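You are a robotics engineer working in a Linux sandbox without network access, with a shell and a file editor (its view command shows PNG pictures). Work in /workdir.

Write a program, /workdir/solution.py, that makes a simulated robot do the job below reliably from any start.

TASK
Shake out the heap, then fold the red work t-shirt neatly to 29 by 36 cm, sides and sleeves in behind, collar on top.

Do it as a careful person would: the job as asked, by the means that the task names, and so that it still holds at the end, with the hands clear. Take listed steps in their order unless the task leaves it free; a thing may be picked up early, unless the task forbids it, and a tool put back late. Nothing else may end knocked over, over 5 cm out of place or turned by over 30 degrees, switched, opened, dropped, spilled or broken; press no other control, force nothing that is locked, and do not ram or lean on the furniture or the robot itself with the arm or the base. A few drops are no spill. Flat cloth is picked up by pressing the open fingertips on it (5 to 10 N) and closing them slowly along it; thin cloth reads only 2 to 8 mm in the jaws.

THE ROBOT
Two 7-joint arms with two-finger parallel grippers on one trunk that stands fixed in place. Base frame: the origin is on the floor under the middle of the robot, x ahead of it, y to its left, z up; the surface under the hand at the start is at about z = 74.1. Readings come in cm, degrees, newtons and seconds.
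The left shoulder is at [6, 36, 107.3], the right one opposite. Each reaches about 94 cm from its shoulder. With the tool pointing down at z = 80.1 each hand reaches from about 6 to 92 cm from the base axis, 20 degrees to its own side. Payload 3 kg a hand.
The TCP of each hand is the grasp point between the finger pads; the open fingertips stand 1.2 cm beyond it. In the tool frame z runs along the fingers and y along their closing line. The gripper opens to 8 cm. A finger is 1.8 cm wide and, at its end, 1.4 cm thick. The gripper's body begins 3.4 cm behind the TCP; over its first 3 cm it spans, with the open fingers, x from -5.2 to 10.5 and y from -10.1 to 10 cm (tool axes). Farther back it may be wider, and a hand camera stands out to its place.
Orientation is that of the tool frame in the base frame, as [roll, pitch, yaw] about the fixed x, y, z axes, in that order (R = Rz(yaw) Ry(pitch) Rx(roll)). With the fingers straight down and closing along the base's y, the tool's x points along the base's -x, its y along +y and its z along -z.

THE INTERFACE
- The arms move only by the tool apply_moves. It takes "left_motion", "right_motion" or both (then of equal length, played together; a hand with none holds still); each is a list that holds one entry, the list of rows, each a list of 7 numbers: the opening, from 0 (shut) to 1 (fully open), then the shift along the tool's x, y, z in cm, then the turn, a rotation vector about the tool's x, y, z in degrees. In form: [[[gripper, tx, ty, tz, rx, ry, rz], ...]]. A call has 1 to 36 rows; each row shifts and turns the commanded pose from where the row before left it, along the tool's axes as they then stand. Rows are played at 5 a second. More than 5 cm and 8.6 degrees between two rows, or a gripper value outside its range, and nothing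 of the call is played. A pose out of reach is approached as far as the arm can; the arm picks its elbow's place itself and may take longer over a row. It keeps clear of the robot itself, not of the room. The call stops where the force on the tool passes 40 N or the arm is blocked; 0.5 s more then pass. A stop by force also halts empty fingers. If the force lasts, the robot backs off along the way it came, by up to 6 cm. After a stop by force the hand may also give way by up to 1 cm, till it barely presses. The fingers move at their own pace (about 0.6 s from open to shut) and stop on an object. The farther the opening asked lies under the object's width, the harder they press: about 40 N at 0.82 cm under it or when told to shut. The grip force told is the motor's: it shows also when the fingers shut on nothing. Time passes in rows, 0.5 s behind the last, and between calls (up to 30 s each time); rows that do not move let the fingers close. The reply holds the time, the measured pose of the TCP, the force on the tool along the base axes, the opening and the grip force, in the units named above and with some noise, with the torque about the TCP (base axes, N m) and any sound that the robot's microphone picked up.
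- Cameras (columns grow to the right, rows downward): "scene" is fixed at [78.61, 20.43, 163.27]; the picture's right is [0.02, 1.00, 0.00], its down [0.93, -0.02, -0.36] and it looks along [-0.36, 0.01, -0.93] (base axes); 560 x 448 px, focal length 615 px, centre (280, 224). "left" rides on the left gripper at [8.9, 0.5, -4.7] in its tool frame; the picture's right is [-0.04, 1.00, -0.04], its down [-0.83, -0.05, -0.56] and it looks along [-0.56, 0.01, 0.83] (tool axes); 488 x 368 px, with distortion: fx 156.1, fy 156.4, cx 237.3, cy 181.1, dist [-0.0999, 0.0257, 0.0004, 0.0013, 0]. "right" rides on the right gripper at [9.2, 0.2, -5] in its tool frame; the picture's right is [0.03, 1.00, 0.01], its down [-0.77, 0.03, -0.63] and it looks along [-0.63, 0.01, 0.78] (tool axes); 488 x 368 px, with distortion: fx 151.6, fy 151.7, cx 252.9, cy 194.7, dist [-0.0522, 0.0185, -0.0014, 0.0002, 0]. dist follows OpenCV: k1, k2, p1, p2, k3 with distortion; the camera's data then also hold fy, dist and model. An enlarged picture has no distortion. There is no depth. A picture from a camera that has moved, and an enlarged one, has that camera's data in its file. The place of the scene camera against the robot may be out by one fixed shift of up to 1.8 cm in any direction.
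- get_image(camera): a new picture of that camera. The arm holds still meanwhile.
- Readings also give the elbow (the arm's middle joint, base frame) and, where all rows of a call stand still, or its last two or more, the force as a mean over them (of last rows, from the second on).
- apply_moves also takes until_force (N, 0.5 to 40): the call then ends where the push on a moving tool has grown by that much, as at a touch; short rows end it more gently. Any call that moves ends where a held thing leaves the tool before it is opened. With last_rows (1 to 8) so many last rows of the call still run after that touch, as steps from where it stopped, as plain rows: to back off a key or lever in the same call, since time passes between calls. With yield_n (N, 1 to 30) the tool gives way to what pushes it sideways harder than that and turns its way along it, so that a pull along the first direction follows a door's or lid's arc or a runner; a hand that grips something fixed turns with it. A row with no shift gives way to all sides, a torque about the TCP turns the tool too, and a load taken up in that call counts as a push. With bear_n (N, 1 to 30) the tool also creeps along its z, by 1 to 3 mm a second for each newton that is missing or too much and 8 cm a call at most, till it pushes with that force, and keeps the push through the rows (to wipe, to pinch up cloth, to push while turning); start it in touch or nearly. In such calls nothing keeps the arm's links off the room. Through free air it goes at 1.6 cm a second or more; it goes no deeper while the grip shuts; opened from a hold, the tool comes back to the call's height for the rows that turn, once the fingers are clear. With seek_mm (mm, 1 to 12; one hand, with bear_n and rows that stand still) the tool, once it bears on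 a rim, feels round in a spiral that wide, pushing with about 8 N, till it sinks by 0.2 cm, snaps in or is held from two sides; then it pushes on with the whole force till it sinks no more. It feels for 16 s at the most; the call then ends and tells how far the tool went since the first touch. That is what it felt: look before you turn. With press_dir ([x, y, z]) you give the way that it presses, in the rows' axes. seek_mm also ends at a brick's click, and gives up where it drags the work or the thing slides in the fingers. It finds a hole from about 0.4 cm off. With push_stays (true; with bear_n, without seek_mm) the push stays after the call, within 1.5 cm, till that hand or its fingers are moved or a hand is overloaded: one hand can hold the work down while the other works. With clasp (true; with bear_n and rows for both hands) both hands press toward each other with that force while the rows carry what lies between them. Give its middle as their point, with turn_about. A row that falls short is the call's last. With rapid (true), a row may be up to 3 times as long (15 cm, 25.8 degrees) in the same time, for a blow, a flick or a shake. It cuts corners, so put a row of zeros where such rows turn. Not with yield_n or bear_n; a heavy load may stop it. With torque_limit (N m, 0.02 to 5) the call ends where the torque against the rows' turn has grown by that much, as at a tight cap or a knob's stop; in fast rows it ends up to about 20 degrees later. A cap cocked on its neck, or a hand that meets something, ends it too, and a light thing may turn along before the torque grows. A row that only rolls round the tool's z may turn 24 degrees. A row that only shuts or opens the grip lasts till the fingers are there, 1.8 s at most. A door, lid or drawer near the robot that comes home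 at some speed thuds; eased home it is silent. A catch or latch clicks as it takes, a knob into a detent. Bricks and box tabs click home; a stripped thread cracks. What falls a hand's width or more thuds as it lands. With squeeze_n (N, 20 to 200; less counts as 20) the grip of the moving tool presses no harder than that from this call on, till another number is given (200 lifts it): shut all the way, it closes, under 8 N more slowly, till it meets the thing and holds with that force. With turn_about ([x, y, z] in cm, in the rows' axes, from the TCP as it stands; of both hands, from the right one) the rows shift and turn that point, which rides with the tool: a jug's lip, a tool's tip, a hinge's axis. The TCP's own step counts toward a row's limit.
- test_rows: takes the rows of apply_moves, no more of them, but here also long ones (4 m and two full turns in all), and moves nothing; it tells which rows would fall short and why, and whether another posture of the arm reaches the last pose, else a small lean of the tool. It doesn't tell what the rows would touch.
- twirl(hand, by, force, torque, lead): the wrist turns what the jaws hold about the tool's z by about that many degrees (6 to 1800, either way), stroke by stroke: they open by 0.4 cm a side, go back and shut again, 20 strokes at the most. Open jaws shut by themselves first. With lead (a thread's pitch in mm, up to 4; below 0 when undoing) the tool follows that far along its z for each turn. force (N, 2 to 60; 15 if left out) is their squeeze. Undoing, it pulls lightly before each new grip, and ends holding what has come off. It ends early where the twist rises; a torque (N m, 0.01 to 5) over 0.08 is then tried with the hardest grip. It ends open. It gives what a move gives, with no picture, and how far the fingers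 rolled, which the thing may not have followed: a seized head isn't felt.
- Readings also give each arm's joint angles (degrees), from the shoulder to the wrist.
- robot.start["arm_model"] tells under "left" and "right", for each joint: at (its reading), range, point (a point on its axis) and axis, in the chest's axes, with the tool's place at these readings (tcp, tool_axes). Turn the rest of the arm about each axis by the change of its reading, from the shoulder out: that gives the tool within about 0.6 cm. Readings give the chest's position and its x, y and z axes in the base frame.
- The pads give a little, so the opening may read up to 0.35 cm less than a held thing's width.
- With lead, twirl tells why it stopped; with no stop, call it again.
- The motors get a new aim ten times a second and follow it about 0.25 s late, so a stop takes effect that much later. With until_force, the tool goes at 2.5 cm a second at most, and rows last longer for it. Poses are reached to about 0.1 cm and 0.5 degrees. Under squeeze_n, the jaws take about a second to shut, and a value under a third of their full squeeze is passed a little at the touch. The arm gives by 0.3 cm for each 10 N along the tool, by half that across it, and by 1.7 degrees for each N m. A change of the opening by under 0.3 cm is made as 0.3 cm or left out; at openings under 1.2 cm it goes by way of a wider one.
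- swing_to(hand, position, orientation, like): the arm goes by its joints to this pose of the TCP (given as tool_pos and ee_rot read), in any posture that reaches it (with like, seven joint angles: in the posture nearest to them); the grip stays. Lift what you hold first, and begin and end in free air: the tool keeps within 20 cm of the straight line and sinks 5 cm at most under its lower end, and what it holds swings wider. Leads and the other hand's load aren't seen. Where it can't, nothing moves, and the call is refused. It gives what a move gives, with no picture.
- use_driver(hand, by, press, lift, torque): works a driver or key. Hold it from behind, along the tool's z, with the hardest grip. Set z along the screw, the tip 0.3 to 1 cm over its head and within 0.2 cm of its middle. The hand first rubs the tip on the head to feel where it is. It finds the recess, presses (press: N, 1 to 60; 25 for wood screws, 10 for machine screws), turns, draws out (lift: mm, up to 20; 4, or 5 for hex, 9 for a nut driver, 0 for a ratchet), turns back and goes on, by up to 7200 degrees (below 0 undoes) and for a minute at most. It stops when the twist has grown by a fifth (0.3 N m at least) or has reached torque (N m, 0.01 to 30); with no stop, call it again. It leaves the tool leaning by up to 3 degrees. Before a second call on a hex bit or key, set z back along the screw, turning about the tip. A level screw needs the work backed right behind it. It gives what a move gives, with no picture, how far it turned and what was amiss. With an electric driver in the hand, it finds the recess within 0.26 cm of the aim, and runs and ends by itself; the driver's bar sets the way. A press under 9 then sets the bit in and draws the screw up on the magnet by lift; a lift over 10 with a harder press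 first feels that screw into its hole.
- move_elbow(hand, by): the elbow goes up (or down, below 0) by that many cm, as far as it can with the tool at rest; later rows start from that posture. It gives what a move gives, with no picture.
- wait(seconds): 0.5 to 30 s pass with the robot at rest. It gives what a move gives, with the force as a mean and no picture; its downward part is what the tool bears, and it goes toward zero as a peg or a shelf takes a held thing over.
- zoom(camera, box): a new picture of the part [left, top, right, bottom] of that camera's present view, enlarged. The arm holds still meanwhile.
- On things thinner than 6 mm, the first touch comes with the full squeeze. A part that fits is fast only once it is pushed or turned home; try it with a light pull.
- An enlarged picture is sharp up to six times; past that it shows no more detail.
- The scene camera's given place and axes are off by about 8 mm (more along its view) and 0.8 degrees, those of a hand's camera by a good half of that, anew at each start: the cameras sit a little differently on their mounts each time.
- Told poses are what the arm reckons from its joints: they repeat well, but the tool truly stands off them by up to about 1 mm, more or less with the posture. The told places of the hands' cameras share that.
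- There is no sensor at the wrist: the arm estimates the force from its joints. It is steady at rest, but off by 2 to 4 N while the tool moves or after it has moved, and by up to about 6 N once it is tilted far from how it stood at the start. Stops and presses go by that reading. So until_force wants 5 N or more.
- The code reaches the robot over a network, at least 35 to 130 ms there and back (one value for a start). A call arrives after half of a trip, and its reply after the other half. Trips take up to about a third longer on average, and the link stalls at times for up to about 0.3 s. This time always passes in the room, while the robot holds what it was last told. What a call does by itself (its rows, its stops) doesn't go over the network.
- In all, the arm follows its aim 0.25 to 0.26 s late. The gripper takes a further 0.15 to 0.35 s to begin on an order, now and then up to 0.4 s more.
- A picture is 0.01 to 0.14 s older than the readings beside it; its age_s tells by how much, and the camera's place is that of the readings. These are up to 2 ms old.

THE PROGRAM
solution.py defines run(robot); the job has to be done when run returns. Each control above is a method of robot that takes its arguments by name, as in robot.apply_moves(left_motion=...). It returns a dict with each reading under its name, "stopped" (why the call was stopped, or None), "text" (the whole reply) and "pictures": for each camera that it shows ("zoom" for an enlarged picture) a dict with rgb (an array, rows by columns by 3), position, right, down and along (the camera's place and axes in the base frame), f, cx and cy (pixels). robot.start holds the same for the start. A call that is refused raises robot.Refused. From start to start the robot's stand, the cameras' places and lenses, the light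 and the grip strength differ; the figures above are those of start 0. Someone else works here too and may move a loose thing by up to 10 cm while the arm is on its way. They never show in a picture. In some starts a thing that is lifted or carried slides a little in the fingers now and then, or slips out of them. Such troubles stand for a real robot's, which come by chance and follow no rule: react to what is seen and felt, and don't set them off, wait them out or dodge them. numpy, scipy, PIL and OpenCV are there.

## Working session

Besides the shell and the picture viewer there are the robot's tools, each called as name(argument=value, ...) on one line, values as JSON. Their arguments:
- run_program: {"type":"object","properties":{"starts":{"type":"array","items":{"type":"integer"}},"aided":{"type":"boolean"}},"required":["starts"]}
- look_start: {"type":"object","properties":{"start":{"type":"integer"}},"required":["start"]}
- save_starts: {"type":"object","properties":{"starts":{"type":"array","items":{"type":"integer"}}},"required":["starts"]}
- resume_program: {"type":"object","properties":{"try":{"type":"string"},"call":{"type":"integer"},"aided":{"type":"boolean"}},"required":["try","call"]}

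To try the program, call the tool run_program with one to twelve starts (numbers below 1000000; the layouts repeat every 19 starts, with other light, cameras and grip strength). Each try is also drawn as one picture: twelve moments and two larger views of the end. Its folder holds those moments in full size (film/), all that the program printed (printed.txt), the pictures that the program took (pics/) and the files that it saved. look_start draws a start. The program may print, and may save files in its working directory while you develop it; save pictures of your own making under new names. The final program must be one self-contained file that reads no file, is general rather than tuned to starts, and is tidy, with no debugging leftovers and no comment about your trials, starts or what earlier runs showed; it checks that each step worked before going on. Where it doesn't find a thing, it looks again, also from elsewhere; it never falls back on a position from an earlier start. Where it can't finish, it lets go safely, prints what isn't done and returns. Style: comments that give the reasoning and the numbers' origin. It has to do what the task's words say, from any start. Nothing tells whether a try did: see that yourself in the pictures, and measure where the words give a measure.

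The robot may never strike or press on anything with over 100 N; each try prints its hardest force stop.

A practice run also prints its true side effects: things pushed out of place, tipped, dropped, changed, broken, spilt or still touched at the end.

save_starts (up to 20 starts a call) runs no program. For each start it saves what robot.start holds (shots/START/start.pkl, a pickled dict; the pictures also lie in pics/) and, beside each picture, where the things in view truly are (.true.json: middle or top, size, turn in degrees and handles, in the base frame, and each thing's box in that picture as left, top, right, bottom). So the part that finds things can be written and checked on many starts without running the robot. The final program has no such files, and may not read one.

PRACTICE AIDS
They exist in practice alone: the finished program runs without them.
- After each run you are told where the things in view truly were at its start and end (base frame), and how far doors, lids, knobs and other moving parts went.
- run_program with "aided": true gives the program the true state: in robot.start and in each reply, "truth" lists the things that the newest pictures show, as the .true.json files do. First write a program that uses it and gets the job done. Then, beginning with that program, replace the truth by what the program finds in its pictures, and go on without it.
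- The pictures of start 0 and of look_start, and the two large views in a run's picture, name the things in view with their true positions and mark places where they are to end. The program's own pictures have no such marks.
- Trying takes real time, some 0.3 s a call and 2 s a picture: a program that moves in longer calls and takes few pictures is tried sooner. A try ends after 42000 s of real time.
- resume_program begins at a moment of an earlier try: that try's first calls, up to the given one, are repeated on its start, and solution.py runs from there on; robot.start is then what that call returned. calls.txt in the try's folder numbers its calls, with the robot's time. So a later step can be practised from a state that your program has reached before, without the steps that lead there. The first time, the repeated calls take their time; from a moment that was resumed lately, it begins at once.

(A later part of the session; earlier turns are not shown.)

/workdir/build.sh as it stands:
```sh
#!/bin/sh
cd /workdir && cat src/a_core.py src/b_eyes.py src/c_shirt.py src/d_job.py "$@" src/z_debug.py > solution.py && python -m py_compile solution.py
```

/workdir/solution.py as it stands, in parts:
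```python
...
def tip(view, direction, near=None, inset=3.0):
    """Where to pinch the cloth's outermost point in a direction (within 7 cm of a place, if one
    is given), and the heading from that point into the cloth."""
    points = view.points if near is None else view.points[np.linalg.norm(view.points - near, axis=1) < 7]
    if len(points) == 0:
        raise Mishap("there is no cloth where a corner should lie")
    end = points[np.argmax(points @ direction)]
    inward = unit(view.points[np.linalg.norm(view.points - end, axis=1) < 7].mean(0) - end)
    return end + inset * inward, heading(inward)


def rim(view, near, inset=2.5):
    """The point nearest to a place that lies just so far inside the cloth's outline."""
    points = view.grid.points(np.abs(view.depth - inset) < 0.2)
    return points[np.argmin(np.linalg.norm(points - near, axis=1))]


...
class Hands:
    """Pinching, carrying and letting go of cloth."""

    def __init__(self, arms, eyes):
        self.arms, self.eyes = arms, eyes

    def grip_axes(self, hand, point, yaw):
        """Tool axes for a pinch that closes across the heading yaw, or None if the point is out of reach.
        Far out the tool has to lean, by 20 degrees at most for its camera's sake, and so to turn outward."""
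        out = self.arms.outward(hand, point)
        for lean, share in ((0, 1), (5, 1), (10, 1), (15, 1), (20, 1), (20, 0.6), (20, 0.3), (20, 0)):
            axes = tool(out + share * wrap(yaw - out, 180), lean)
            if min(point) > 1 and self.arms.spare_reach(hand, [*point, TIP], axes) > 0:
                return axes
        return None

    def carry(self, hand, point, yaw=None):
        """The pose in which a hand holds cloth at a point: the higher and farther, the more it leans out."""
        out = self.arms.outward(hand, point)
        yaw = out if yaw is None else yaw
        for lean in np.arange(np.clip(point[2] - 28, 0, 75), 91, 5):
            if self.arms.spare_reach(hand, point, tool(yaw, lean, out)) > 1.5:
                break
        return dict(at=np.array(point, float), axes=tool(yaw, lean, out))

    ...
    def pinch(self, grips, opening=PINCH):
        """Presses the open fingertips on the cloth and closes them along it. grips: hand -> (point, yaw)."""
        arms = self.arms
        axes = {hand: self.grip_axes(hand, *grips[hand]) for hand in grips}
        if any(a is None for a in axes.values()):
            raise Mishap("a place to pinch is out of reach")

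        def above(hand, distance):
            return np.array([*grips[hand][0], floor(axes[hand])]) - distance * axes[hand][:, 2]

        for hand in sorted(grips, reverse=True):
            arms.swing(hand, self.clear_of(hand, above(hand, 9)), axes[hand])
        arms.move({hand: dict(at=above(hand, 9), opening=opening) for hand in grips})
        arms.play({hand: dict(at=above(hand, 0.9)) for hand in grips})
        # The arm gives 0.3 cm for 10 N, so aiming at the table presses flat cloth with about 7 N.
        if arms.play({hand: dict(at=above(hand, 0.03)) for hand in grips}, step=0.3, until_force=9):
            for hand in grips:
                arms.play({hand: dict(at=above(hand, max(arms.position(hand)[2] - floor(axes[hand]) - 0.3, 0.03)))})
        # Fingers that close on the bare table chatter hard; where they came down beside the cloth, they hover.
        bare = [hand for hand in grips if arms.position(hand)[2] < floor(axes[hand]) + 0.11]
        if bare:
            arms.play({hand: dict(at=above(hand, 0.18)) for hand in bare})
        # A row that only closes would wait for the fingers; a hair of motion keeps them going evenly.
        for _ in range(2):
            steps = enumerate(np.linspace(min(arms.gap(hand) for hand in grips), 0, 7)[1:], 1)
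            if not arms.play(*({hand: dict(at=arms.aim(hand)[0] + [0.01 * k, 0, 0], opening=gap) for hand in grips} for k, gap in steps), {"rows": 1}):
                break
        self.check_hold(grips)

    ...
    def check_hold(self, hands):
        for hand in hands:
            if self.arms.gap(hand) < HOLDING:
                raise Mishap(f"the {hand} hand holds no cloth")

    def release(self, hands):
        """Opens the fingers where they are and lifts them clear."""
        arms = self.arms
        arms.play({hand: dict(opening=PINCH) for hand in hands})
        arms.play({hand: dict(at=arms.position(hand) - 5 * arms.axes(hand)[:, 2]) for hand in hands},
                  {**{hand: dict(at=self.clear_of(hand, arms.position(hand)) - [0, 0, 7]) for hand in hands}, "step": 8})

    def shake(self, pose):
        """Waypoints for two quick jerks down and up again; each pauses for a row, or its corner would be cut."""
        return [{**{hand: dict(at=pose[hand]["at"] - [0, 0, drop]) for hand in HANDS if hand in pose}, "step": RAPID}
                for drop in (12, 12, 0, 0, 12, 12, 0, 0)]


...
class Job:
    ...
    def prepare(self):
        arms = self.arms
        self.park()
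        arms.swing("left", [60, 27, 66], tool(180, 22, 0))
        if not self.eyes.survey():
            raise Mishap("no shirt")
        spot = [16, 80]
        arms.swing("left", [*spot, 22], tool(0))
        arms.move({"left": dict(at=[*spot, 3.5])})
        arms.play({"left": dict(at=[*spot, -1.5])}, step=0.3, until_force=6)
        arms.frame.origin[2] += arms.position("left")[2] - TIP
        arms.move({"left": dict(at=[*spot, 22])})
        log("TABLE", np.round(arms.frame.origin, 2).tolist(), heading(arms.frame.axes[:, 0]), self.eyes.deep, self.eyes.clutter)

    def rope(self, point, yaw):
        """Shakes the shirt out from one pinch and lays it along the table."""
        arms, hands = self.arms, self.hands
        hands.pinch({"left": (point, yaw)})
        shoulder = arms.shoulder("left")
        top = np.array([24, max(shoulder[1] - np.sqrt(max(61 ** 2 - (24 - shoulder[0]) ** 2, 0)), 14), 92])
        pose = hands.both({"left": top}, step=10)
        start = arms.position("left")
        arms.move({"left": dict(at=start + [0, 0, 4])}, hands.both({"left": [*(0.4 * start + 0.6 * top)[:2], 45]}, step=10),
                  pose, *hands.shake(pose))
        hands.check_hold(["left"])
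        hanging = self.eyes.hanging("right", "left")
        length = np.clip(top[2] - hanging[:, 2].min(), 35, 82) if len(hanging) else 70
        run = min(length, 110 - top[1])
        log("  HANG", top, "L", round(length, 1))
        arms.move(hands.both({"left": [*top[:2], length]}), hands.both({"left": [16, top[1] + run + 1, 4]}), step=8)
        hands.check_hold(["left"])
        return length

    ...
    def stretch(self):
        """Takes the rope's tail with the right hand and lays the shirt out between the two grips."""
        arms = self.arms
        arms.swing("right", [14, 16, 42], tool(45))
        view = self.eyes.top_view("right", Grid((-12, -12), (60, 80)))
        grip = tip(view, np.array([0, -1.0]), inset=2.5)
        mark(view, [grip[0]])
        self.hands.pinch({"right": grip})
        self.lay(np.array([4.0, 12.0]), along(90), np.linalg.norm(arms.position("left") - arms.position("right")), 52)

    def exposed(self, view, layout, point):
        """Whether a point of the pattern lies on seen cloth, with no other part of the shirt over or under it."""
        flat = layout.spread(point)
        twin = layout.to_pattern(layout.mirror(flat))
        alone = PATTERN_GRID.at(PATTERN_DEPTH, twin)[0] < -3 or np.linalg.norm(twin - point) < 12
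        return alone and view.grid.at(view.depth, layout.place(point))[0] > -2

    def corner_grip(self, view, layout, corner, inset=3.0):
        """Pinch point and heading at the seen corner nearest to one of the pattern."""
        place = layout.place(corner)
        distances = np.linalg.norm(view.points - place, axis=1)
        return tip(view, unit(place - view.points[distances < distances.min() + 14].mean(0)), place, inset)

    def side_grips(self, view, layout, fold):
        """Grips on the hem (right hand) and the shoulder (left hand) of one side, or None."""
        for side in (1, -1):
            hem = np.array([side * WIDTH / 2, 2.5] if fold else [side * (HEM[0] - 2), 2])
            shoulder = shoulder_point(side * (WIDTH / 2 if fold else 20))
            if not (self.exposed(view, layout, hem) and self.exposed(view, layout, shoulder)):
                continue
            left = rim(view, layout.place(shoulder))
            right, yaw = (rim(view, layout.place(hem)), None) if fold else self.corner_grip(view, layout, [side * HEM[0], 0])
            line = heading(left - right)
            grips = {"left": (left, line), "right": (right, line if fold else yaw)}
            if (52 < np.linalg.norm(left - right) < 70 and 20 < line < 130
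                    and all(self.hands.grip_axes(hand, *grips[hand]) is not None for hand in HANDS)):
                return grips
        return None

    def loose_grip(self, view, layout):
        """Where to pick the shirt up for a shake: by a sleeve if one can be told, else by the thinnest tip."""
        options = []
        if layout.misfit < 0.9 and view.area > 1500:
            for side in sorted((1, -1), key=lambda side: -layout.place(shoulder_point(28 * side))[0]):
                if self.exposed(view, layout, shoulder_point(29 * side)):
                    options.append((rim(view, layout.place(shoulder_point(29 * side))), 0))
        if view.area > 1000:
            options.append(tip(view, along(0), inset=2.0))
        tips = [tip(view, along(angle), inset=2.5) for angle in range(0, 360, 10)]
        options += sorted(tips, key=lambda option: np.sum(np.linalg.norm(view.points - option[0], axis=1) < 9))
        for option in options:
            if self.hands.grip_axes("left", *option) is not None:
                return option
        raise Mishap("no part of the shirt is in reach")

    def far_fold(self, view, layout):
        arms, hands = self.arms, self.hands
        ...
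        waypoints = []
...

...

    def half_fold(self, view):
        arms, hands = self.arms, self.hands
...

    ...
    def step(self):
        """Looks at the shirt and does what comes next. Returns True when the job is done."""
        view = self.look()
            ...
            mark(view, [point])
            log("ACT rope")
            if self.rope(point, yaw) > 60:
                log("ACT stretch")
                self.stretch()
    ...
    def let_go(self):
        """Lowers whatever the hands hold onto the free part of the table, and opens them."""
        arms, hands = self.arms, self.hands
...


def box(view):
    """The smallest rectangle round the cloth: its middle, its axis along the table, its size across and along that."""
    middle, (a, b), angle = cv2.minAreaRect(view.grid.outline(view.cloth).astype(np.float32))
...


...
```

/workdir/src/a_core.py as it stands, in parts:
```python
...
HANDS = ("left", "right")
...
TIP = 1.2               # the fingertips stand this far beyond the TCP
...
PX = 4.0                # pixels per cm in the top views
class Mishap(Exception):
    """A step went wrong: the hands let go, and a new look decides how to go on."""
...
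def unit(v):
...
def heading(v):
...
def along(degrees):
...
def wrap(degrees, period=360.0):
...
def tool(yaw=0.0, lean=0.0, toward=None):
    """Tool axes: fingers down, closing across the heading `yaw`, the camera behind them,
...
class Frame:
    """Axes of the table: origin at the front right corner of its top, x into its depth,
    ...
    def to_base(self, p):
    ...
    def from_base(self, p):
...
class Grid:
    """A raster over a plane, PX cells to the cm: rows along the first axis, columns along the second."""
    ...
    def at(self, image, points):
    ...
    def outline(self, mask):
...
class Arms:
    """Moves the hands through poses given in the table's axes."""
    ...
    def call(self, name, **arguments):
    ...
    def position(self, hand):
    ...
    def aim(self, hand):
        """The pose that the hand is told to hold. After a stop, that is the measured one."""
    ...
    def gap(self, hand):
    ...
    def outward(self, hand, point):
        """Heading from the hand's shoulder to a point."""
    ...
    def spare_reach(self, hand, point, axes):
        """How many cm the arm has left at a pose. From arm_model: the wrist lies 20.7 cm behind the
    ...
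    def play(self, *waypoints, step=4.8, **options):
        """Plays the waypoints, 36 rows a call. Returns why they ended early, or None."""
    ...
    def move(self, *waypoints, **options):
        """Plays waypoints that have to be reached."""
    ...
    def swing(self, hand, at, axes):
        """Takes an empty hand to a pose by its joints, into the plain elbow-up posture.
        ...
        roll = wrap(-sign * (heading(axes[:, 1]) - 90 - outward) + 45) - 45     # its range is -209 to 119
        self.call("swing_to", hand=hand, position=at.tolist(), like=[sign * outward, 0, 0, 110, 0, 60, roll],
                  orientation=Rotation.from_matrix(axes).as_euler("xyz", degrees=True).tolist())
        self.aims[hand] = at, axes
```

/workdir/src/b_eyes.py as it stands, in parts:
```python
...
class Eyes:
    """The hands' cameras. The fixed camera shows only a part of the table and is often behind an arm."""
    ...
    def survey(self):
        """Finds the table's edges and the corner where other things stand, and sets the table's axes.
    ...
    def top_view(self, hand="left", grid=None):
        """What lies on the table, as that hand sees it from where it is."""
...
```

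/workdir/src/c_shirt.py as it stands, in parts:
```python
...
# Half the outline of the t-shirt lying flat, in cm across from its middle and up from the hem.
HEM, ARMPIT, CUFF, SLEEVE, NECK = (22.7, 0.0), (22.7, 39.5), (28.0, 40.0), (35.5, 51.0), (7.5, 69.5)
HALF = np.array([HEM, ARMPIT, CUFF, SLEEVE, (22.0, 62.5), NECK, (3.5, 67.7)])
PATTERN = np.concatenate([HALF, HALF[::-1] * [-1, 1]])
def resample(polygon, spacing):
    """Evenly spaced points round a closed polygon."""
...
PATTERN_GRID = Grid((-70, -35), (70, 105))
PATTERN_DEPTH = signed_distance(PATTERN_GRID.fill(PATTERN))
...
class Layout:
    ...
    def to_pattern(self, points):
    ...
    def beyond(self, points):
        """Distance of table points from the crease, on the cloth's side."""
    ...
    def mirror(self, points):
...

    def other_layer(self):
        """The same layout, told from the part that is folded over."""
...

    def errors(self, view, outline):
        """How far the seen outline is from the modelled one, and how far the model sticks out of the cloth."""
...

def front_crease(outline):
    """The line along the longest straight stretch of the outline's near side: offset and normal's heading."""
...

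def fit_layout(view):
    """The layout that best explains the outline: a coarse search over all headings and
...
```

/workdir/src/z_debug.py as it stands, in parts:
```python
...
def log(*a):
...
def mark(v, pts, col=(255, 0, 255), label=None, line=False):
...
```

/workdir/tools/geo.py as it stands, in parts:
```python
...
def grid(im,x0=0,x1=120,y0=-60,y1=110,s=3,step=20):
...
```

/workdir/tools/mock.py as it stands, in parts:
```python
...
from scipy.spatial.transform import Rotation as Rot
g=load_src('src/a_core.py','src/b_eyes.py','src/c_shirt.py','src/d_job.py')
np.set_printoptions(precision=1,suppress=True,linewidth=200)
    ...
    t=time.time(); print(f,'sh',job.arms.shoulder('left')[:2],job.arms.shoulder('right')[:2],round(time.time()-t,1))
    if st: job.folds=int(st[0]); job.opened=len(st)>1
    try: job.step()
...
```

View /workdir/view/a.png

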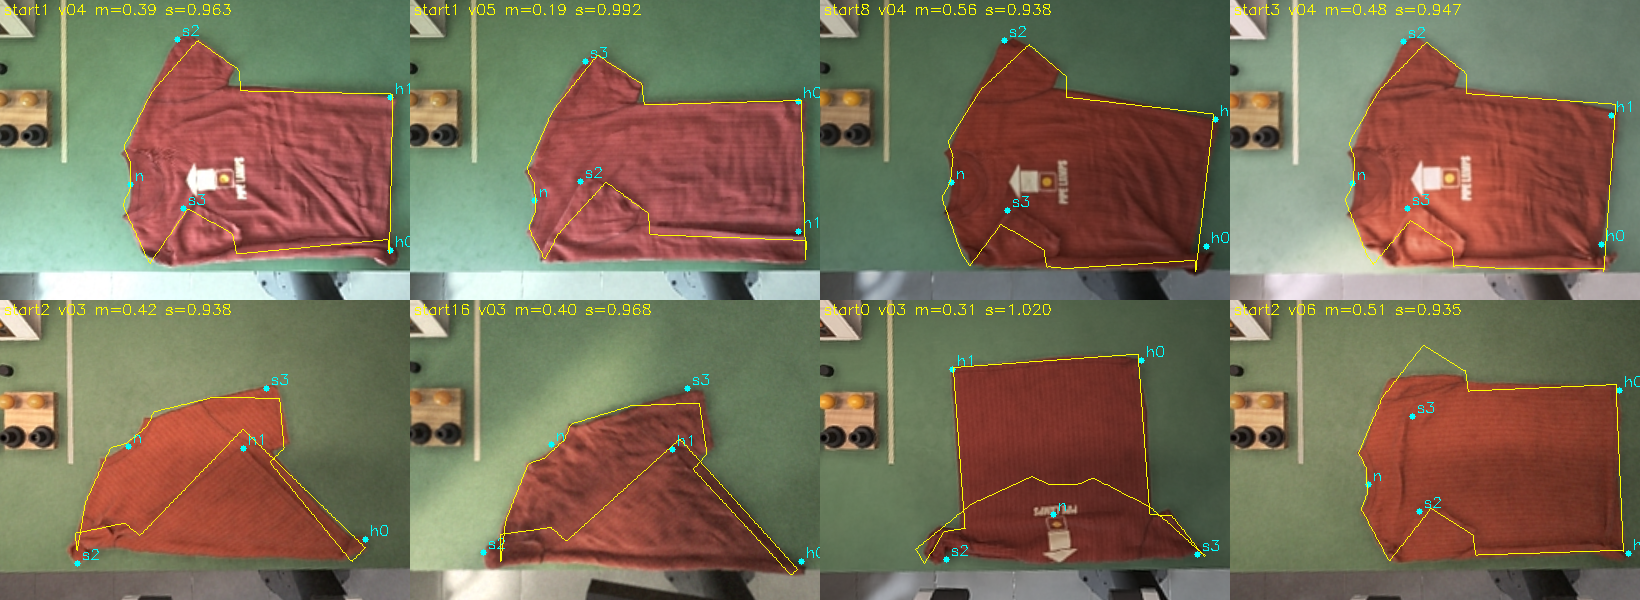

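```bash
cd /workdir && cp src/d_job.py exp/d_job_v2.py && python - <<'E'
import re
s=open('src/c_shirt.py').read()
s=s.replace("(22.7, 0.0), (22.7, 39.5), (28.0, 40.0), (35.5, 51.0), (7.5, 69.5)","(22.5, 0.0), (23.0, 39.8), (28.3, 40.3), (35.8, 54.0), (7.7, 69.3)")
s=s.replace("SLEEVE, (22.0, 62.5), NECK, (3.5, 67.7)])","SLEEVE, NECK, (3.5, 67.4)])")
a=s.index("    def other_layer"); b=s.index("    def errors")
s=s[:a]+s[b:]
a=s.index("def front_crease"); b=s.index("def fit_layout")
s=s[:a]+'''def straight_side(outline, facing):
    """The line along the longest straight stretch of one side of an outline: its distance from the origin
    and the heading of its normal, which points into the cloth and lies within 30 degrees of `facing`."""
    def support(normal):
        distance = outline @ along(normal)
        return distance < np.percentile(distance, 8) + 1.5
    normal = max(facing + np.arange(-30.0, 31.0), key=lambda normal: support(normal).sum())
    line = cv2.fitLine(outline[support(normal)].astype(np.float32), cv2.DIST_L1, 0, 0.01, 0.01).ravel()
    normal += wrap(heading(line[:2]) - 90 - normal, 180)
    return float(line[2:] @ along(normal)), normal


'''+s[b:]
s=s.replace("front_crease(outline)","straight_side(outline, 0)")
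open('src/c_shirt.py','w').write(s)
E
cat > src/d_job.py <<'E'


# ---------------------------------------------------------------- where to pinch

def tip(view, direction, near=None, inset=3.0):
    """Where to pinch the cloth's outermost point in a direction (within 7 cm of a place, if one
    is given), and the heading from that point into the cloth."""
    points = view.points if near is None else view.points[np.linalg.norm(view.points - near, axis=1) < 7]
    if len(points) == 0:
        raise Mishap("there is no cloth where a corner should lie")
    end = points[np.argmax(points @ direction)]
    inward = unit(view.points[np.linalg.norm(view.points - end, axis=1) < 7].mean(0) - end)
    return end + inset * inward, heading(inward)


def rim(view, near, inset=2.5):
    """The point nearest to a place that lies just so far inside the cloth's outline."""
    points = view.grid.points(np.abs(view.depth - inset) < 0.2)
    return points[np.argmin(np.linalg.norm(points - near, axis=1))]


def line_grips(view, point, yaw, inset=2.5):
    """Grips on both ends of a straight line across the cloth; its heading points to the left hand's end."""
    line = point + np.arange(-100, 100, 0.1)[:, None] * along(yaw)
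    line = line[view.grid.at(view.depth, line) > inset]
    if len(line) < 150:
        raise Mishap("the fold line misses the cloth")
    return {"left": (line[-1], yaw), "right": (line[0], yaw)}


def span(points):
    return float(np.linalg.norm(np.subtract(points["left"], points["right"])[:2]))


# ---------------------------------------------------------------- handling cloth

PINCH = 5.0         # opening for a pinch: it gathers a pleat half as high, about the length of the pads
HOLDING = 0.08      # least gap that tells of cloth in the jaws: empty they read 0.0, two layers 0.35
RAPID = 14.5        # cm a row for shakes; the interface allows 15
LOW = 2.2           # height of the TCP when cloth is put down: the fingertips stay 1 cm off the table
APART = 35.0        # hands nearer than this are in each other's way


class Hands:
    """Pinching, carrying and letting go of cloth."""

    def __init__(self, arms):
        self.arms = arms

    def grip_axes(self, hand, point, yaw, least_lean=0):
        """Tool axes for a pinch that closes across the heading yaw, or None if the point is out of reach.
        Far out the tool has to lean, by 20 degrees at most for its camera's sake, and so to turn outward."""
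        out = self.arms.outward(hand, point)
        for lean, share in ((0, 1), (5, 1), (10, 1), (15, 1), (20, 1), (20, 0.6), (20, 0.3), (20, 0)):
            axes = tool(out + share * wrap(yaw - out, 180), max(lean, least_lean))
            if min(point) > 0.5 and self.arms.spare_reach(hand, [*point, TIP], axes) > 0:
                return axes
        return None

    def carry(self, hand, point, yaw=None, close=False):
        """The pose in which a hand holds cloth at a point: the higher and farther, the more it leans out.
        Close to the other hand, the right one leans its wrist out from under the left forearm."""
        out = self.arms.outward(hand, point)
        yaw = out if yaw is None else yaw
        least = (20 if hand == "right" else 0) if close else np.clip(point[2] - 28, 0, 75)
        for lean in np.arange(least, 91, 5):
            if self.arms.spare_reach(hand, point, tool(yaw, lean, out)) > 1.5:
                break
        return dict(at=np.array(point, float), axes=tool(yaw, lean, out))

    def holding(self, points, yaws=None, **pace):
        """A waypoint that holds cloth at a point for each hand named."""
        close = len(points) == 2 and span(points) < APART
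        return {**{hand: self.carry(hand, points[hand], yaws and yaws[hand], close) for hand in points}, **pace}

    def yaws(self):
        return {hand: heading(self.arms.axes(hand)[:, 1]) - 90 for hand in HANDS}

    def places(self):
        return {hand: self.arms.position(hand)[:2] for hand in HANDS}

    def reaches(self, hand, point):
        """Whether a hand can hold cloth at a point over the table."""
        return point[0] >= 2 and self.arms.spare_reach(hand, point, self.carry(hand, point)["axes"]) > 1

    def stations(self, points, height):
        """Places over the cloth near the points, where each arm is at ease and clear of the other."""
        points = {hand: np.array(point[:2], float) for hand, point in points.items()}
        if len(points) == 2 and span(points) < APART:
            points = {"left": points["left"] + [0, 14], "right": points["right"] - [0, 22]}
        for hand, point in points.items():
            shoulder = self.arms.shoulder(hand)[:2]
            points[hand] = np.array([*(shoulder + unit(point - shoulder) * np.clip(np.linalg.norm(point - shoulder), 40, 72)), height])
        return points

    def pinch(self, grips):
        """Presses the open fingertips on the cloth and closes them along it. grips: hand -> (point, yaw)."""
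        arms = self.arms
        points = {hand: grips[hand][0] for hand in grips}
        close = len(grips) == 2 and span(points) < APART
        axes = {hand: self.grip_axes(hand, *grips[hand], 15 if close and hand == "right" else 0) for hand in grips}
        if any(a is None for a in axes.values()):
            raise Mishap("a place to pinch is out of reach")
        # Heights of the TCP at which the fingertips, 1.8 cm wide, just touch the table.
        floor = {hand: TIP * abs(axes[hand][2, 2]) + 0.9 * abs(axes[hand][2, 0]) for hand in grips}

        def above(hand, distance):
            return np.array([*points[hand], floor[hand]]) - distance * axes[hand][:, 2]

        for hand, station in sorted(self.stations(points, 22).items(), reverse=True):
            arms.swing(hand, station, axes[hand])
        arms.move({hand: dict(at=above(hand, 9), opening=PINCH) for hand in grips})
        arms.play({hand: dict(at=above(hand, 0.9)) for hand in grips})
        # The arm gives 0.3 cm for 10 N, so aiming at the table presses flat cloth with about 7 N.
        if arms.play({hand: dict(at=above(hand, 0.03)) for hand in grips}, step=0.3, until_force=9):
            arms.play({hand: dict(at=above(hand, max(arms.position(hand)[2] - floor[hand] - 0.35, 0.03))) for hand in grips})
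        # Fingers that close on the bare table chatter hard; where they came down beside the cloth, they hover.
        bare = [hand for hand in grips if arms.position(hand)[2] < floor[hand] + 0.11]
        if bare:
            log("  BARE", bare)
            arms.play({hand: dict(at=above(hand, 0.18)) for hand in bare})
        if arms.play(*({hand: dict(opening=gap) for hand in grips} for gap in (3.8, 2.6, 1.5, 0)), {"rows": 1}):
            arms.play({hand: dict(at=arms.position(hand) + [0, 0, 0.1], opening=0) for hand in grips}, {"rows": 4})
        self.check_hold(grips)

    def check_hold(self, hands):
        for hand in hands:
            if self.arms.gap(hand) < HOLDING:
                raise Mishap(f"the {hand} hand holds no cloth")

    def release(self, hands):
        """Opens the fingers where they are and lifts them clear."""
        arms = self.arms
        arms.play({hand: dict(opening=3.5) for hand in hands})
        stations = self.stations({hand: arms.position(hand) for hand in hands}, 18)
        arms.play({hand: dict(at=arms.position(hand) - 5 * arms.axes(hand)[:, 2]) for hand in hands},
                  {**{hand: dict(at=stations[hand]) for hand in hands}, "step": 8})

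    def shake(self, pose):
        """Waypoints for two quick jerks down and up again; each pauses for a row, or its corner would be cut."""
        return [{**{hand: dict(at=pose[hand]["at"] - [0, 0, drop]) for hand in HANDS if hand in pose}, "step": RAPID}
                for drop in (12, 12, 0, 0, 12, 12, 0, 0)]

    def hang(self, width, depth, slack, yaws=None):
        """Lifts the shirt between both hands, draws its top edge taut and shakes it. Returns that edge's length."""
        arms = self.arms

        def pose(height, **pace):
            return self.holding({"right": [22, 42 - width / 2, height], "left": [22, 42 + width / 2, height]}, yaws, **pace)
        arms.move({hand: dict(at=arms.position(hand) - 4 * arms.axes(hand)[:, 2]) for hand in HANDS},
                  pose(30, step=8), pose(depth + 10, step=9))
        self.check_hold(HANDS)
        pull = np.array([0, slack / 2, 0])
        arms.play({"left": dict(at=arms.aim("left")[0] + pull), "right": dict(at=arms.aim("right")[0] - pull)}, step=0.5, until_force=6)
        self.check_hold(HANDS)
        log("  TAUT", round(width, 1), round(span(self.places()), 1))
        width = max(width, span(self.places()) - 2)
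        arms.move(pose(depth + 10), *self.shake(pose(depth + 10)))
        return width

    def lay(self, ends, ahead, depth, drag, yaws=None, low=LOW):
        """Lays down what hangs from both hands and lets go at the ends. Its lower edge lands ahead of them,
        and the hands come back as fast as they sink, so that it neither piles up nor slides."""
        def pose(out, height, **pace):
            points = {}
            for hand, end in ends.items():
                options = ([*(end + distance * ahead), height] for distance in np.arange(out, 0, -1.0))
                points[hand] = next((point for point in options if self.reaches(hand, point)), [*end, height])
            log("    LAY", *(np.array(points[hand]) for hand in HANDS))
            return self.holding(points, yaws, **pace)
        heights = np.linspace(depth, 8, int(np.ceil((depth - 8) / 9)) + 1)[1:]
        self.arms.move(pose(depth + drag + 3, depth + 4, step=10), {"rows": 2},
                       *(pose(height + drag + 3, height, step=7) for height in heights),
                       pose(4, low + 1.5, step=4), pose(0, low, step=3))
        self.check_hold(HANDS)
        self.release(HANDS)


# ---------------------------------------------------------------- the job

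WIDTH, LENGTH = 29.0, 36.0


def shoulder_point(across):
    """A point of the pattern just inside the shoulder's edge."""
    return np.array([across, np.interp(abs(across), *zip(NECK, SLEEVE)) - 2.8])


class Job:
    def __init__(self, robot):
        self.arms = Arms(robot)
        self.eyes = Eyes(self.arms)
        self.hands = Hands(self.arms)
        self.folds = 0
        self.spreads = []       # areas that it has covered when laid out flat

    def park(self):
        frame = self.arms.frame
        if np.linalg.norm(frame.to_base(self.arms.position("right")) - [40, -52, 112]) > 2:
            self.arms.swing("right", frame.from_base([40, -52, 112]), frame.axes.T @ tool(80, 62))

    def look(self):
        self.park()
        self.arms.swing("left", [31, 48, 64], tool(180, 22, 0))
        return self.eyes.top_view()

    def prepare(self):
        arms = self.arms
        self.park()
        arms.swing("left", [60, 27, 66], tool(180, 22, 0))
        if not self.eyes.survey():
            raise Mishap("no shirt")
        spot = [16, 80]
        arms.swing("left", [*spot, 22], tool(0))
        arms.move({"left": dict(at=[*spot, 3.5])})
        arms.play({"left": dict(at=[*spot, -1.5])}, step=0.14, until_force=6)
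        arms.frame.origin[2] += arms.position("left")[2] - TIP
        arms.move({"left": dict(at=[*spot, 22])})
        log("TABLE", np.round(arms.frame.origin, 2).tolist(), heading(arms.frame.axes[:, 0]), self.eyes.deep, self.eyes.clutter)

    def rope(self, point, yaw):
        """Shakes the shirt out from one pinch and lays it along the table."""
        arms, hands = self.arms, self.hands
        hands.pinch({"left": (point, yaw)})
        top = np.array([25.0, 34.0, 92.0])
        pose = hands.holding({"left": top}, step=10)
        start = arms.position("left")
        arms.move({"left": dict(at=start + [0, 0, 4])}, hands.holding({"left": [*(0.4 * start + 0.6 * top)[:2], 45]}, step=10),
                  pose, *hands.shake(pose))
        hands.check_hold(["left"])
        hanging = self.eyes.hanging("right", "left")
        length = np.clip(top[2] - hanging[:, 2].min(), 35, 82) if len(hanging) else 70
        log("  HANG", top, "L", round(length, 1))
        arms.move(hands.holding({"left": [19, 15, length + 1]}), hands.holding({"left": [16, 16 + length, 4]}), step=8)
        hands.check_hold(["left"])
        return length

    def stretch(self):
        """Takes the rope's tail with the right hand and lays the shirt out between the two grips."""
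        hands = self.hands
        self.arms.swing("right", [14, 16, 42], tool(45))
        view = self.eyes.top_view("right", Grid((-12, -12), (60, 80)))
        grip = tip(view, along(-90))
        mark(view, [grip[0]])
        hands.pinch({"right": grip})
        width = span(hands.places())
        width = hands.hang(width, 52, max(82 - width, 2))
        hands.lay({"right": np.array([6.0, 12]), "left": np.array([6.0, 12 + width])}, along(0), 50, 4)

    def exposed(self, view, layout, point):
        """Whether a point of the pattern lies on seen cloth, with no other part of the shirt over or under it."""
        flat = layout.spread(point)
        twin = layout.to_pattern(layout.mirror(flat))
        alone = PATTERN_GRID.at(PATTERN_DEPTH, twin)[0] < -3 or np.linalg.norm(twin - point) < 12
        return alone and view.grid.at(view.depth, layout.place(point))[0] > -2

    def corner_grip(self, view, layout, corner):
        """Pinch point and heading at the seen corner nearest to one of the pattern."""
        place = layout.place(corner)
        distances = np.linalg.norm(view.points - place, axis=1)
        return tip(view, unit(place - view.points[distances < distances.min() + 14].mean(0)), place)

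    def side_grips(self, view, layout, fold):
        """Grips on the hem (right hand) and the shoulder (left hand) of one side, or None."""
        for side in (1, -1):
            hem = np.array([side * WIDTH / 2, 2.5] if fold else [side * (HEM[0] - 2), 2])
            shoulder = shoulder_point(side * (WIDTH / 2 if fold else 24))
            if not (self.exposed(view, layout, hem) and self.exposed(view, layout, shoulder)
                    and layout.beyond(layout.place(shoulder)) > 15):
                continue
            if fold:
                grips = line_grips(view, layout.place(hem), heading(layout.place(shoulder) - layout.place(hem)))
            else:
                left, right = rim(view, layout.place(shoulder)), self.corner_grip(view, layout, [side * HEM[0], 0])
                grips = {"left": (left, heading(left - right[0])), "right": right}
            line = grips["left"][0] - grips["right"][0]
            log("   SIDE", fold, grips["left"][0], grips["right"][0], round(np.linalg.norm(line), 1), round(heading(line)))
            if (44 < np.linalg.norm(line) < 70 and 20 < heading(line) < 130
                    and all(self.hands.grip_axes(hand, *grips[hand]) is not None for hand in HANDS)):
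                return grips
        return None

    def loose_grip(self, view, layout):
        """Where to pick the shirt up for a shake: by a sleeve or the hem if they can be told, else by the thinnest tip."""
        options = []
        if layout.misfit < 0.9 and view.area > 1500:
            for point in (shoulder_point(30), shoulder_point(-30), np.add(HEM, [-2, 2]), np.add(HEM, [-2, 2]) * [-1, 1]):
                if self.exposed(view, layout, point) and layout.beyond(layout.place(point)) > 20:
                    options.append((rim(view, layout.place(point), 2.8), 0))
        if view.area > 1000:
            options.append(tip(view, along(0), inset=2.5))
        tips = [tip(view, along(angle)) for angle in range(0, 360, 10)]
        options += sorted(tips, key=lambda option: np.sum(np.linalg.norm(view.points - option[0], axis=1) < 9))
        for option in options:
            if self.hands.grip_axes("left", *option) is not None:
                return option
        raise Mishap("no part of the shirt is in reach")

    def spread(self, grips):
        hands = self.hands
        hands.pinch(grips)
        width = hands.hang(span(hands.places()) - 2, 58, 66 - span(hands.places()))
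        hands.lay({"right": np.array([3.0, 10]), "left": np.array([4.0, 10 + width])}, along(0), 59, 5)

    def fold_far_side(self, grips):
        hands = self.hands
        hands.pinch(grips)
        yaws = hands.yaws()
        width = hands.hang(span(hands.places()) - 2, 50, 12, yaws)
        hands.lay({"right": np.array([40.0, 9]), "left": np.array([40.0, 9 + width])}, along(180), 50, 2, yaws)

    def fold_near_side(self, view):
        arms, hands = self.arms, self.hands
        offset, normal = straight_side(resample(view.grid.outline(view.cloth), 1.0), 180)
        grips = line_grips(view, (offset + WIDTH) * along(normal), normal - 90)
        mark(view, [g[0] for g in grips.values()])
        hands.pinch(grips)
        yaws, ahead = hands.yaws(), -along(normal)
        ends = {hand: grips[hand][0] + sign * along(normal - 90) for hand, sign in zip(HANDS, (1, -1))}
        arms.move(*(hands.holding({hand: [*(ends[hand] + out * ahead), height] for hand in HANDS}, yaws) for out, height in ((1, 5), (14, 20))))
        hands.lay(ends, ahead, 21, 0, yaws)

    def fold_in_half(self, view):
        arms, hands = self.arms, self.hands
        middle, axis, _, length = box(view)
        grips = line_grips(view, middle + (length / 2 - LENGTH) * axis, heading(axis) - 90, 3.0)
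        mark(view, [g[0] for g in grips.values()])
        hands.pinch(grips)
        yaws = hands.yaws()
        arms.move(*(hands.holding({hand: [*grips[hand][0], height] for hand in HANDS}, yaws) for height in (8, 30)))
        ends = {hand: grips[hand][0] - 30 * axis for hand in HANDS}
        hands.lay(ends, axis, LENGTH - 1, 0, yaws, LOW + 0.6)

    def step(self):
        """Looks at the shirt and does what comes next. Returns True when the job is done."""
        view = self.look()
        folds, self.folds = self.folds, 0
        log("  BOX", folds, *box(view)[:2], np.array(box(view)[2:]), "fill", round(view.area / np.prod(box(view)[2:]), 2))
        if folds == 3:
            return True
        if folds:
            log("ACT", "near_fold" if folds == 1 else "half_fold")
            (self.fold_near_side if folds == 1 else self.fold_in_half)(view)
            self.folds = folds + 1
            return False
        layout = fit_layout(view)
        mark(view, layout.place(resample(PATTERN, 0.5)), (255, 255, 0), line=True)
        face_up = view.pale.sum() > 30 * PX ** 2
        known = layout.misfit < 1.0 and view.area > 1500
        log("  FIT", layout.parameters, "misfit", round(layout.misfit, 2), "face_up", face_up)
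        if view.area > 2600:
            self.spreads.append(view.area)
        fold = bool(face_up and view.area > 2600)
        grips = self.side_grips(view, layout, fold) if known else None
        if grips is None:
            point, yaw = self.loose_grip(view, layout)
            mark(view, [point])
            log("ACT rope")
            if self.rope(point, yaw) > 60:
                log("ACT stretch")
                self.stretch()
            else:
                self.hands.release(["left"])
            return False
        mark(view, [g[0] for g in grips.values()])
        log("ACT", "far_fold" if fold else "spread")
        (self.fold_far_side if fold else self.spread)(grips)
        self.folds = int(fold)
        return False

    def let_go(self):
        """Lowers whatever the hands hold onto the free part of the table, and opens them."""
        arms, hands = self.arms, self.hands
        holding = [hand for hand in HANDS if HOLDING < arms.gap(hand) < 2 and arms.position(hand)[2] > 12]
        if holding:
            places = {"left": [22, 62, 8], "right": [18, 22, 8]}
            arms.play(hands.holding({hand: [*places[hand][:2], max(arms.position(hand)[2], 45)] for hand in holding}),
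                      hands.holding({hand: places[hand] for hand in holding}), step=7)
        busy = [hand for hand in HANDS if arms.gap(hand) < 3 or arms.position(hand)[2] < 12]
        if busy:
            hands.release(busy)


def box(view):
    """The smallest rectangle round the cloth: its middle, its axis along the table, its size across and along that."""
    middle, (a, b), angle = cv2.minAreaRect(view.grid.outline(view.cloth).astype(np.float32))
    if abs(wrap(angle, 180)) > 45:
        a, b, angle = b, a, angle - 90
    return np.array(middle), along(wrap(angle, 180) + 90), a, b


def run(robot):
    job = Job(robot)
    job.prepare()
    for _ in range(STEPS):
        try:
            if job.step():
                return
        except (Mishap, robot.Refused) as trouble:
            log("MISHAP", trouble)
            job.let_go()
        if _time.time() - _T0 > LIMIT and job.folds == 0: break
    job.look()
STEPS, LIMIT = 14, 4200
E
cat > tools/mkresume.py <<'E'
"""usage: mkresume.py view.pkl folds steps -> exp/resume.py (state of the job at that look)"""
import sys,pickle,numpy as np
d=pickle.load(open(sys.argv[1],'rb'))
open('/workdir/exp/resume.py','w').write(f'''
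STEPS, LIMIT = {sys.argv[3]}, {sys.argv[4] if len(sys.argv)>4 else 0}
def _init(self, robot):
    self.arms = arms = Arms(robot)
    arms.frame = Frame({d['origin'].tolist()}, heading({d['axes'][:,0].tolist()}))
    arms.call("wait", seconds=0.5)
    pics = {{h: arms.call("get_image", camera=h)["pictures"][h] for h in HANDS}}
    arms.state["pictures"] = pics
    arms.opening = {{h: arms.gap(h) if arms.gap(h) > 2 else 0 for h in HANDS}}
    self.eyes = e = Eyes(arms); self.hands = Hands(arms); self.folds = {sys.argv[2]}; self.spreads = [4000]
    e.deep, e.clutter = {float(d['deep'])}, np.array({np.asarray(d['clutter']).tolist()})
    e.grey = {{h: np.array(g) for h, g in {({h:g.tolist() for h,g in d['grey'].items()})}.items()}}
    e.grid = Grid((-12, -12), (e.deep + 2, 130))
Job.__init__ = _init
Job.prepare = lambda self: None
''')
E
sed -i 's/; job.opened=len(st)>1//' tools/mock.py
python tools/mock.py runs/008_start1/v04*.pkl runs/008_start2/v03*.pkl runs/008_start16/v03*.pkl runs/008_start10/v03*.pkl; python tools/mock.py -v runs/008_start1/v05*.pkl:1 runs/008_start1/v06*.pkl:2
```

```text
runs/008_start1/v04_c48.pkl sh [-27.8  53.3] [-22.8 -18.5] 0.0
  BOX 0 [30.5 42.4] [-0.  1.] [57.7 68.1] fill 0.74
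  FIT [22.4  9.6 88.9  1.   4.6  1.9] misfit 0.34 face_up True
   SIDE True [37.7 69.9] [36.5 11.7] 58.2 89
ACT far_fold
  BARE ['left', 'right']
  TAUT 56.2 68.2
    LAY [ 2.  75.2 54. ] [ 2.  9. 54.]
    LAY [ 2.4 75.2 41.6] [ 2.4  9.  41.6]
    LAY [ 2.8 75.2 33.2] [ 2.8  9.  33.2]
    LAY [10.2 75.2 24.8] [10.2  9.  24.8]
    LAY [18.6 75.2 16.4] [18.6  9.  16.4]
    LAY [27.  75.2  8. ] [27.  9.  8.]
    LAY [36.  75.2  3.7] [36.   9.   3.7]
    LAY [40.  75.2  2.2] [40.   9.   2.2]
runs/008_start2/v03_c33.pkl sh [-32.2  49.9] [-20.9 -21.2] 0.0
  BOX 0 [24.6 53.3] [-0.  1.] [43.6 74.3] fill 0.62
  FIT [-14.4  32.4  39.1   0.9   1.9  -2. ] misfit 0.38 face_up False
   SIDE False [42. 49.] [ 6.2 19. ] 46.7 40
ACT spread
  BARE ['left', 'right']
  TAUT 44.7 64.0
    LAY [51. 72. 63.] [59. 10. 63.]
    LAY [54.5 72.  50.5] [61.5 10.  50.5]
    LAY [54. 72. 42.] [53. 10. 42.]
    LAY [45.5 72.  33.5] [44.5 10.  33.5]
    LAY [37. 72. 25.] [36. 10. 25.]
    LAY [28.5 72.  16.5] [27.5 10.  16.5]
    LAY [20. 72.  8.] [19. 10.  8.]
    LAY [ 8.  72.   3.7] [ 7.  10.   3.7]
    LAY [ 4.  72.   2.2] [ 3.  10.   2.2]
runs/008_start16/v03_c32.pkl sh [-16.5  52.5] [-28.4 -18.5] 0.0
  BOX 0 [22.7 48.3] [0. 1.] [45.2 79.6] fill 0.59
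  FIT [-17.6  26.8  42.2   1.   -1.5  -2.5] misfit 0.32 face_up False
   SIDE False [39.8 47.2] [ 1.  11.9] 52.5 42
ACT spread
  BARE ['left', 'right']
  TAUT 50.5 64.0
    LAY [67. 72. 63.] [53. 10. 63.]
    LAY [62.5 72.  50.5] [55.5 10.  50.5]
    LAY [54. 72. 42.] [53. 10. 42.]
    LAY [45.5 72.  33.5] [44.5 10.  33.5]
    LAY [37. 72. 25.] [36. 10. 25.]
    LAY [28.5 72.  16.5] [27.5 10.  16.5]
    LAY [20. 72.  8.] [19. 10.  8.]
    LAY [ 8.  72.   3.7] [ 7.  10.   3.7]
    LAY [ 4.  72.   2.2] [ 3.  10.   2.2]
runs/008_start10/v03_c34.pkl sh [-17.3  51.5] [-33.5 -18.7] 0.0
  BOX 0 [24.  45.2] [0. 1.] [49.5 70.5] fill 0.69
  FIT [ 47.4  50.3 185.6   1.    1.5   2.4] misfit 0.38 face_up False
ACT rope
  BARE ['left']
  HANG [25. 34. 92.] L 77.0
ACT stretch
  BARE ['right']
  TAUT 81.3 83.3
    LAY [61.  93.3 54. ] [50. 12. 54.]
    LAY [54.6 93.3 41.6] [51.6 12.  41.6]
    LAY [46.2 93.3 33.2] [46.2 12.  33.2]
    LAY [37.8 93.3 24.8] [37.8 12.  24.8]
    LAY [29.4 93.3 16.4] [29.4 12.  16.4]
    LAY [21.  93.3  8. ] [21. 12.  8.]
    LAY [10.  93.3  3.7] [10.  12.   3.7]
    LAY [ 6.  93.3  2.2] [ 6.  12.   2.2]Traceback (most recent call last):
  File "/workdir/tools/mock.py", line 29, in <module>
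    f,*st=arg.split(':'); v=load_view(g,f); r=R(); job=g['Job'](r); r.arms=job.arms
                            ~~~~~~~~~^^^^^
  File "/workdir/tools/offline.py", line 10, in load_view
    d=pickle.load(open(f,'rb')); sh=d['shape']; grid=g['Grid'](d['low'], d['low']+(np.array(sh)-0.5)/g['PX'])
                  ~~~~^^^^^^^^
FileNotFoundError: [Errno 2] No such file or directory: 'runs/008_start1/v05*.pkl'
```

```bash
cd /workdir && python - <<'E'
s=open('src/d_job.py').read()
s=s.replace("return point[0] >= 2 and self","return 2 <= point[0] <= 62 and self")
s=s.replace('''hands.lay({"right": np.array([6.0, 12]), "left": np.array([6.0, 12 + width])}, along(0), 50, 4)''','''left = min(12 + width, self.eyes.clutter[1] - 6)
        hands.lay({"right": np.array([6.0, left - width]), "left": np.array([6.0, left])}, along(0), 50, 4)''')
open('src/d_job.py','w').write(s)
E
python tools/mock.py -v runs/008_start1/v05_c64.pkl:1 runs/008_start1/v06_c76.pkl:2; python tools/mkresume.py runs/008_start1/v04_c48.pkl 0 4 && ./build.sh exp/resume.py; sed -n 46,50p runs/008_start1/calls.txt
```

```text
runs/008_start1/v05_c64.pkl sh [-27.8  53.3] [-22.8 -18.5] 0.0
  BOX 1 [28.2 43.3] [0. 1.] [51.8 69.4] fill 0.78
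ACT near_fold
    l 3 [24.9 75.  10.2] lean 0 spare 21.5 near 57
    r 3 [12.4 11.6 10.2] lean 0 spare 32.1 near 46
    l 2 [24.9 75.   2.1] lean 0 spare 20.6 near 57
    r 2 [12.4 11.6  2.1] lean 0 spare 30.9 near 46
    l 3 [24.9 75.   1.2] lean 0 spare 20.4 near 57
    r 3 [12.4 11.6  1.2] lean 0 spare 30.6 near 46
  BARE ['left', 'right']
    l 1 [24.9 75.   1.4] lean 0 spare 20.4 near 57
    r 1 [12.4 11.6  1.4] lean 0 spare 30.7 near 46
    l 5 [24.9 75.   1.4] lean 0 spare 20.4 near 57
    r 5 [12.4 11.6  1.4] lean 0 spare 30.7 near 46
    l 6 [38.8 73.3 20. ] lean 0 spare 8.8 near 58
    r 6 [26.   7.9 20. ] lean 0 spare 22.8 near 46
    LAY [48.6 71.4 25. ] [35.8  6.  25. ]
    LAY [42.3 72.6 14.5] [29.4  7.3 14.5]
    LAY [35.9 73.9  8. ] [23.   8.5  8. ]
    LAY [29.  75.2  3.7] [16.2  9.9  3.7]
    LAY [25.1 76.   2.2] [12.2 10.6  2.2]
    l 13 [25.1 76.   2.2] lean 0 spare 2.9 near 58
    r 13 [12.2 10.6  2.2] lean 0 spare 14.0 near 46
    l 1 [25.1 76.   2.2] lean 0 spare 20.0 near 58
    r 1 [12.2 10.6  2.2] lean 0 spare 31.7 near 46
    l 4 [25.1 76.  18. ] lean 0 spare 20.5 near 58
    r 4 [12.2 10.6 18. ] lean 0 spare 32.3 near 46
runs/008_start1/v06_c76.pkl sh [-27.8  53.3] [-22.8 -18.5] 0.0
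  BOX 2 [16.  42.9] [0. 1.] [26.6 69.1] fill 0.94
ACT half_fold
    l 6 [25.6 41.3 10.2] lean 0 spare 24.0 near 53
    r 6 [ 3.7 41.6 10.1] lean 15 spare 14.8 near 51
    l 2 [25.6 41.3  2.1] lean 0 spare 22.8 near 55
    r 2 [ 5.8 41.6  2.3] lean 15 spare 13.0 near 66
    l 3 [25.6 41.3  1.2] lean 0 spare 22.6 near 55
    r 3 [ 6.1 41.6  1.4] lean 15 spare 12.7 near 67
  BARE ['left', 'right']
    l 1 [25.6 41.3  1.4] lean 0 spare 22.6 near 55
    r 1 [ 6.  41.6  1.6] lean 15 spare 12.7 near 67
    l 5 [25.6 41.3  1.4] lean 0 spare 22.6 near 55
    r 5 [ 6.  41.6  1.6] lean 15 spare 12.7 near 67
    l 8 [25.6 41.3 30. ] lean 0 spare 21.0 near 55
    r 8 [ 6.1 41.6 30. ] lean 20 spare 14.6 near 67
    LAY [25.7 49.3 39. ] [ 6.2 49.6 39. ]
    LAY [25.6 40.3 26. ] [ 6.1 40.6 26. ]
    LAY [25.4 31.3 17. ] [ 5.9 31.6 17. ]
    LAY [25.3 22.3  8. ] [ 5.8 22.6  8. ]
    LAY [25.2 15.3  4.3] [ 5.7 15.6  4.3]
    LAY [25.2 11.3  2.8] [ 5.7 11.6  2.8]
    l 15 [25.2 11.3  2.8] lean 0 spare 10.3 near 54
    r 15 [ 5.7 11.6  2.8] lean 20 spare 7.5 near 41
    l 1 [25.2 11.3  2.8] lean 0 spare 10.3 near 68
    r 1 [ 5.7 11.6  2.8] lean 20 spare 40.2 near 41
    l 5 [25.2 25.3 18. ] lean 0 spare 10.7 near 60
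    r 5 [15.7 -7.6 18. ] lean 20 spare 42.0 near 39
46 133.4 s swing_to
47 138.3 s swing_to
48 138.3 s zoom
49 141.1 s swing_to
50 147.7 s swing_to
```

```bash
cd /workdir && python - <<'E'
s=open('src/d_job.py').read()
s=s.replace('''least = (20 if hand == "right" else 0) if close''','''least = np.clip(point[1] - 15, 0, 20 if hand == "right" else 0) if close''')
s=s.replace("STEPS, LIMIT = 14, 4200","STEPS, LIMIT = 14, 3600")
open('src/d_job.py','w').write(s)
s=open('src/a_core.py').read()
s=s.replace('''        self.call("swing_to", hand=hand, position=at.tolist(), like=[sign * outward, 0, 0, 110, 0, 60, roll],
                  orientation=Rotation.from_matrix(axes).as_euler("xyz", degrees=True).tolist())
        self.aims[hand] = at, axes
''','''        # The search for a way is a random one, so a refusal is worth another try.
        for _ in range(4):
            try:
                self.call("swing_to", hand=hand, position=at.tolist(), like=[sign * outward, 0, 0, 110, 0, 60, roll],
                          orientation=Rotation.from_matrix(axes).as_euler("xyz", degrees=True).tolist())
            except self.robot.Refused:
                continue
            self.aims[hand] = at, axes
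            return
        raise Mishap(f"the {hand} arm finds no way")
''')
open('src/a_core.py','w').write(s)
E
./build.sh; python tools/mock.py runs/008_start10/v01*.pkl runs/008_start5/v04*.pkl runs/008_start1/v06_c76.pkl:2 | grep -v LAY
```

```text
runs/008_start10/v01_c9.pkl sh [-17.3  51.5] [-33.5 -18.7] 0.0
  BOX 0 [29.5 40.2] [-0.3  0.9] [30.5 23.1] fill 0.73
  FIT [ 73.2  -1.2 133.4   1.   30.6  87.7] misfit 2.19 face_up False
ACT rope
  BARE ['left']
  HANG [25. 34. 92.] L 77.0
ACT stretch
  BARE ['right']
  TAUT 62.7 82.0
runs/008_start5/v04_c43.pkl sh [-21.2  51.7] [-26.2 -20.1] 0.0
  BOX 0 [20.7 46.7] [0. 1.] [40.4 72.8] fill 0.69
  FIT [ 19.4  68.3 224.    0.9   6.8   5.9] misfit 0.63 face_up False
   SIDE False [38.2 54.5] [ 4.1 80.3] 42.8 -37
ACT rope
  BARE ['left']
  HANG [25. 34. 92.] L 77.0
ACT stretch
  BARE ['right']
  TAUT 81.1 83.1
runs/008_start1/v06_c76.pkl sh [-27.8  53.3] [-22.8 -18.5] 0.0
  BOX 2 [16.  42.9] [0. 1.] [26.6 69.1] fill 0.94
ACT half_fold
  BARE ['left', 'right']
```

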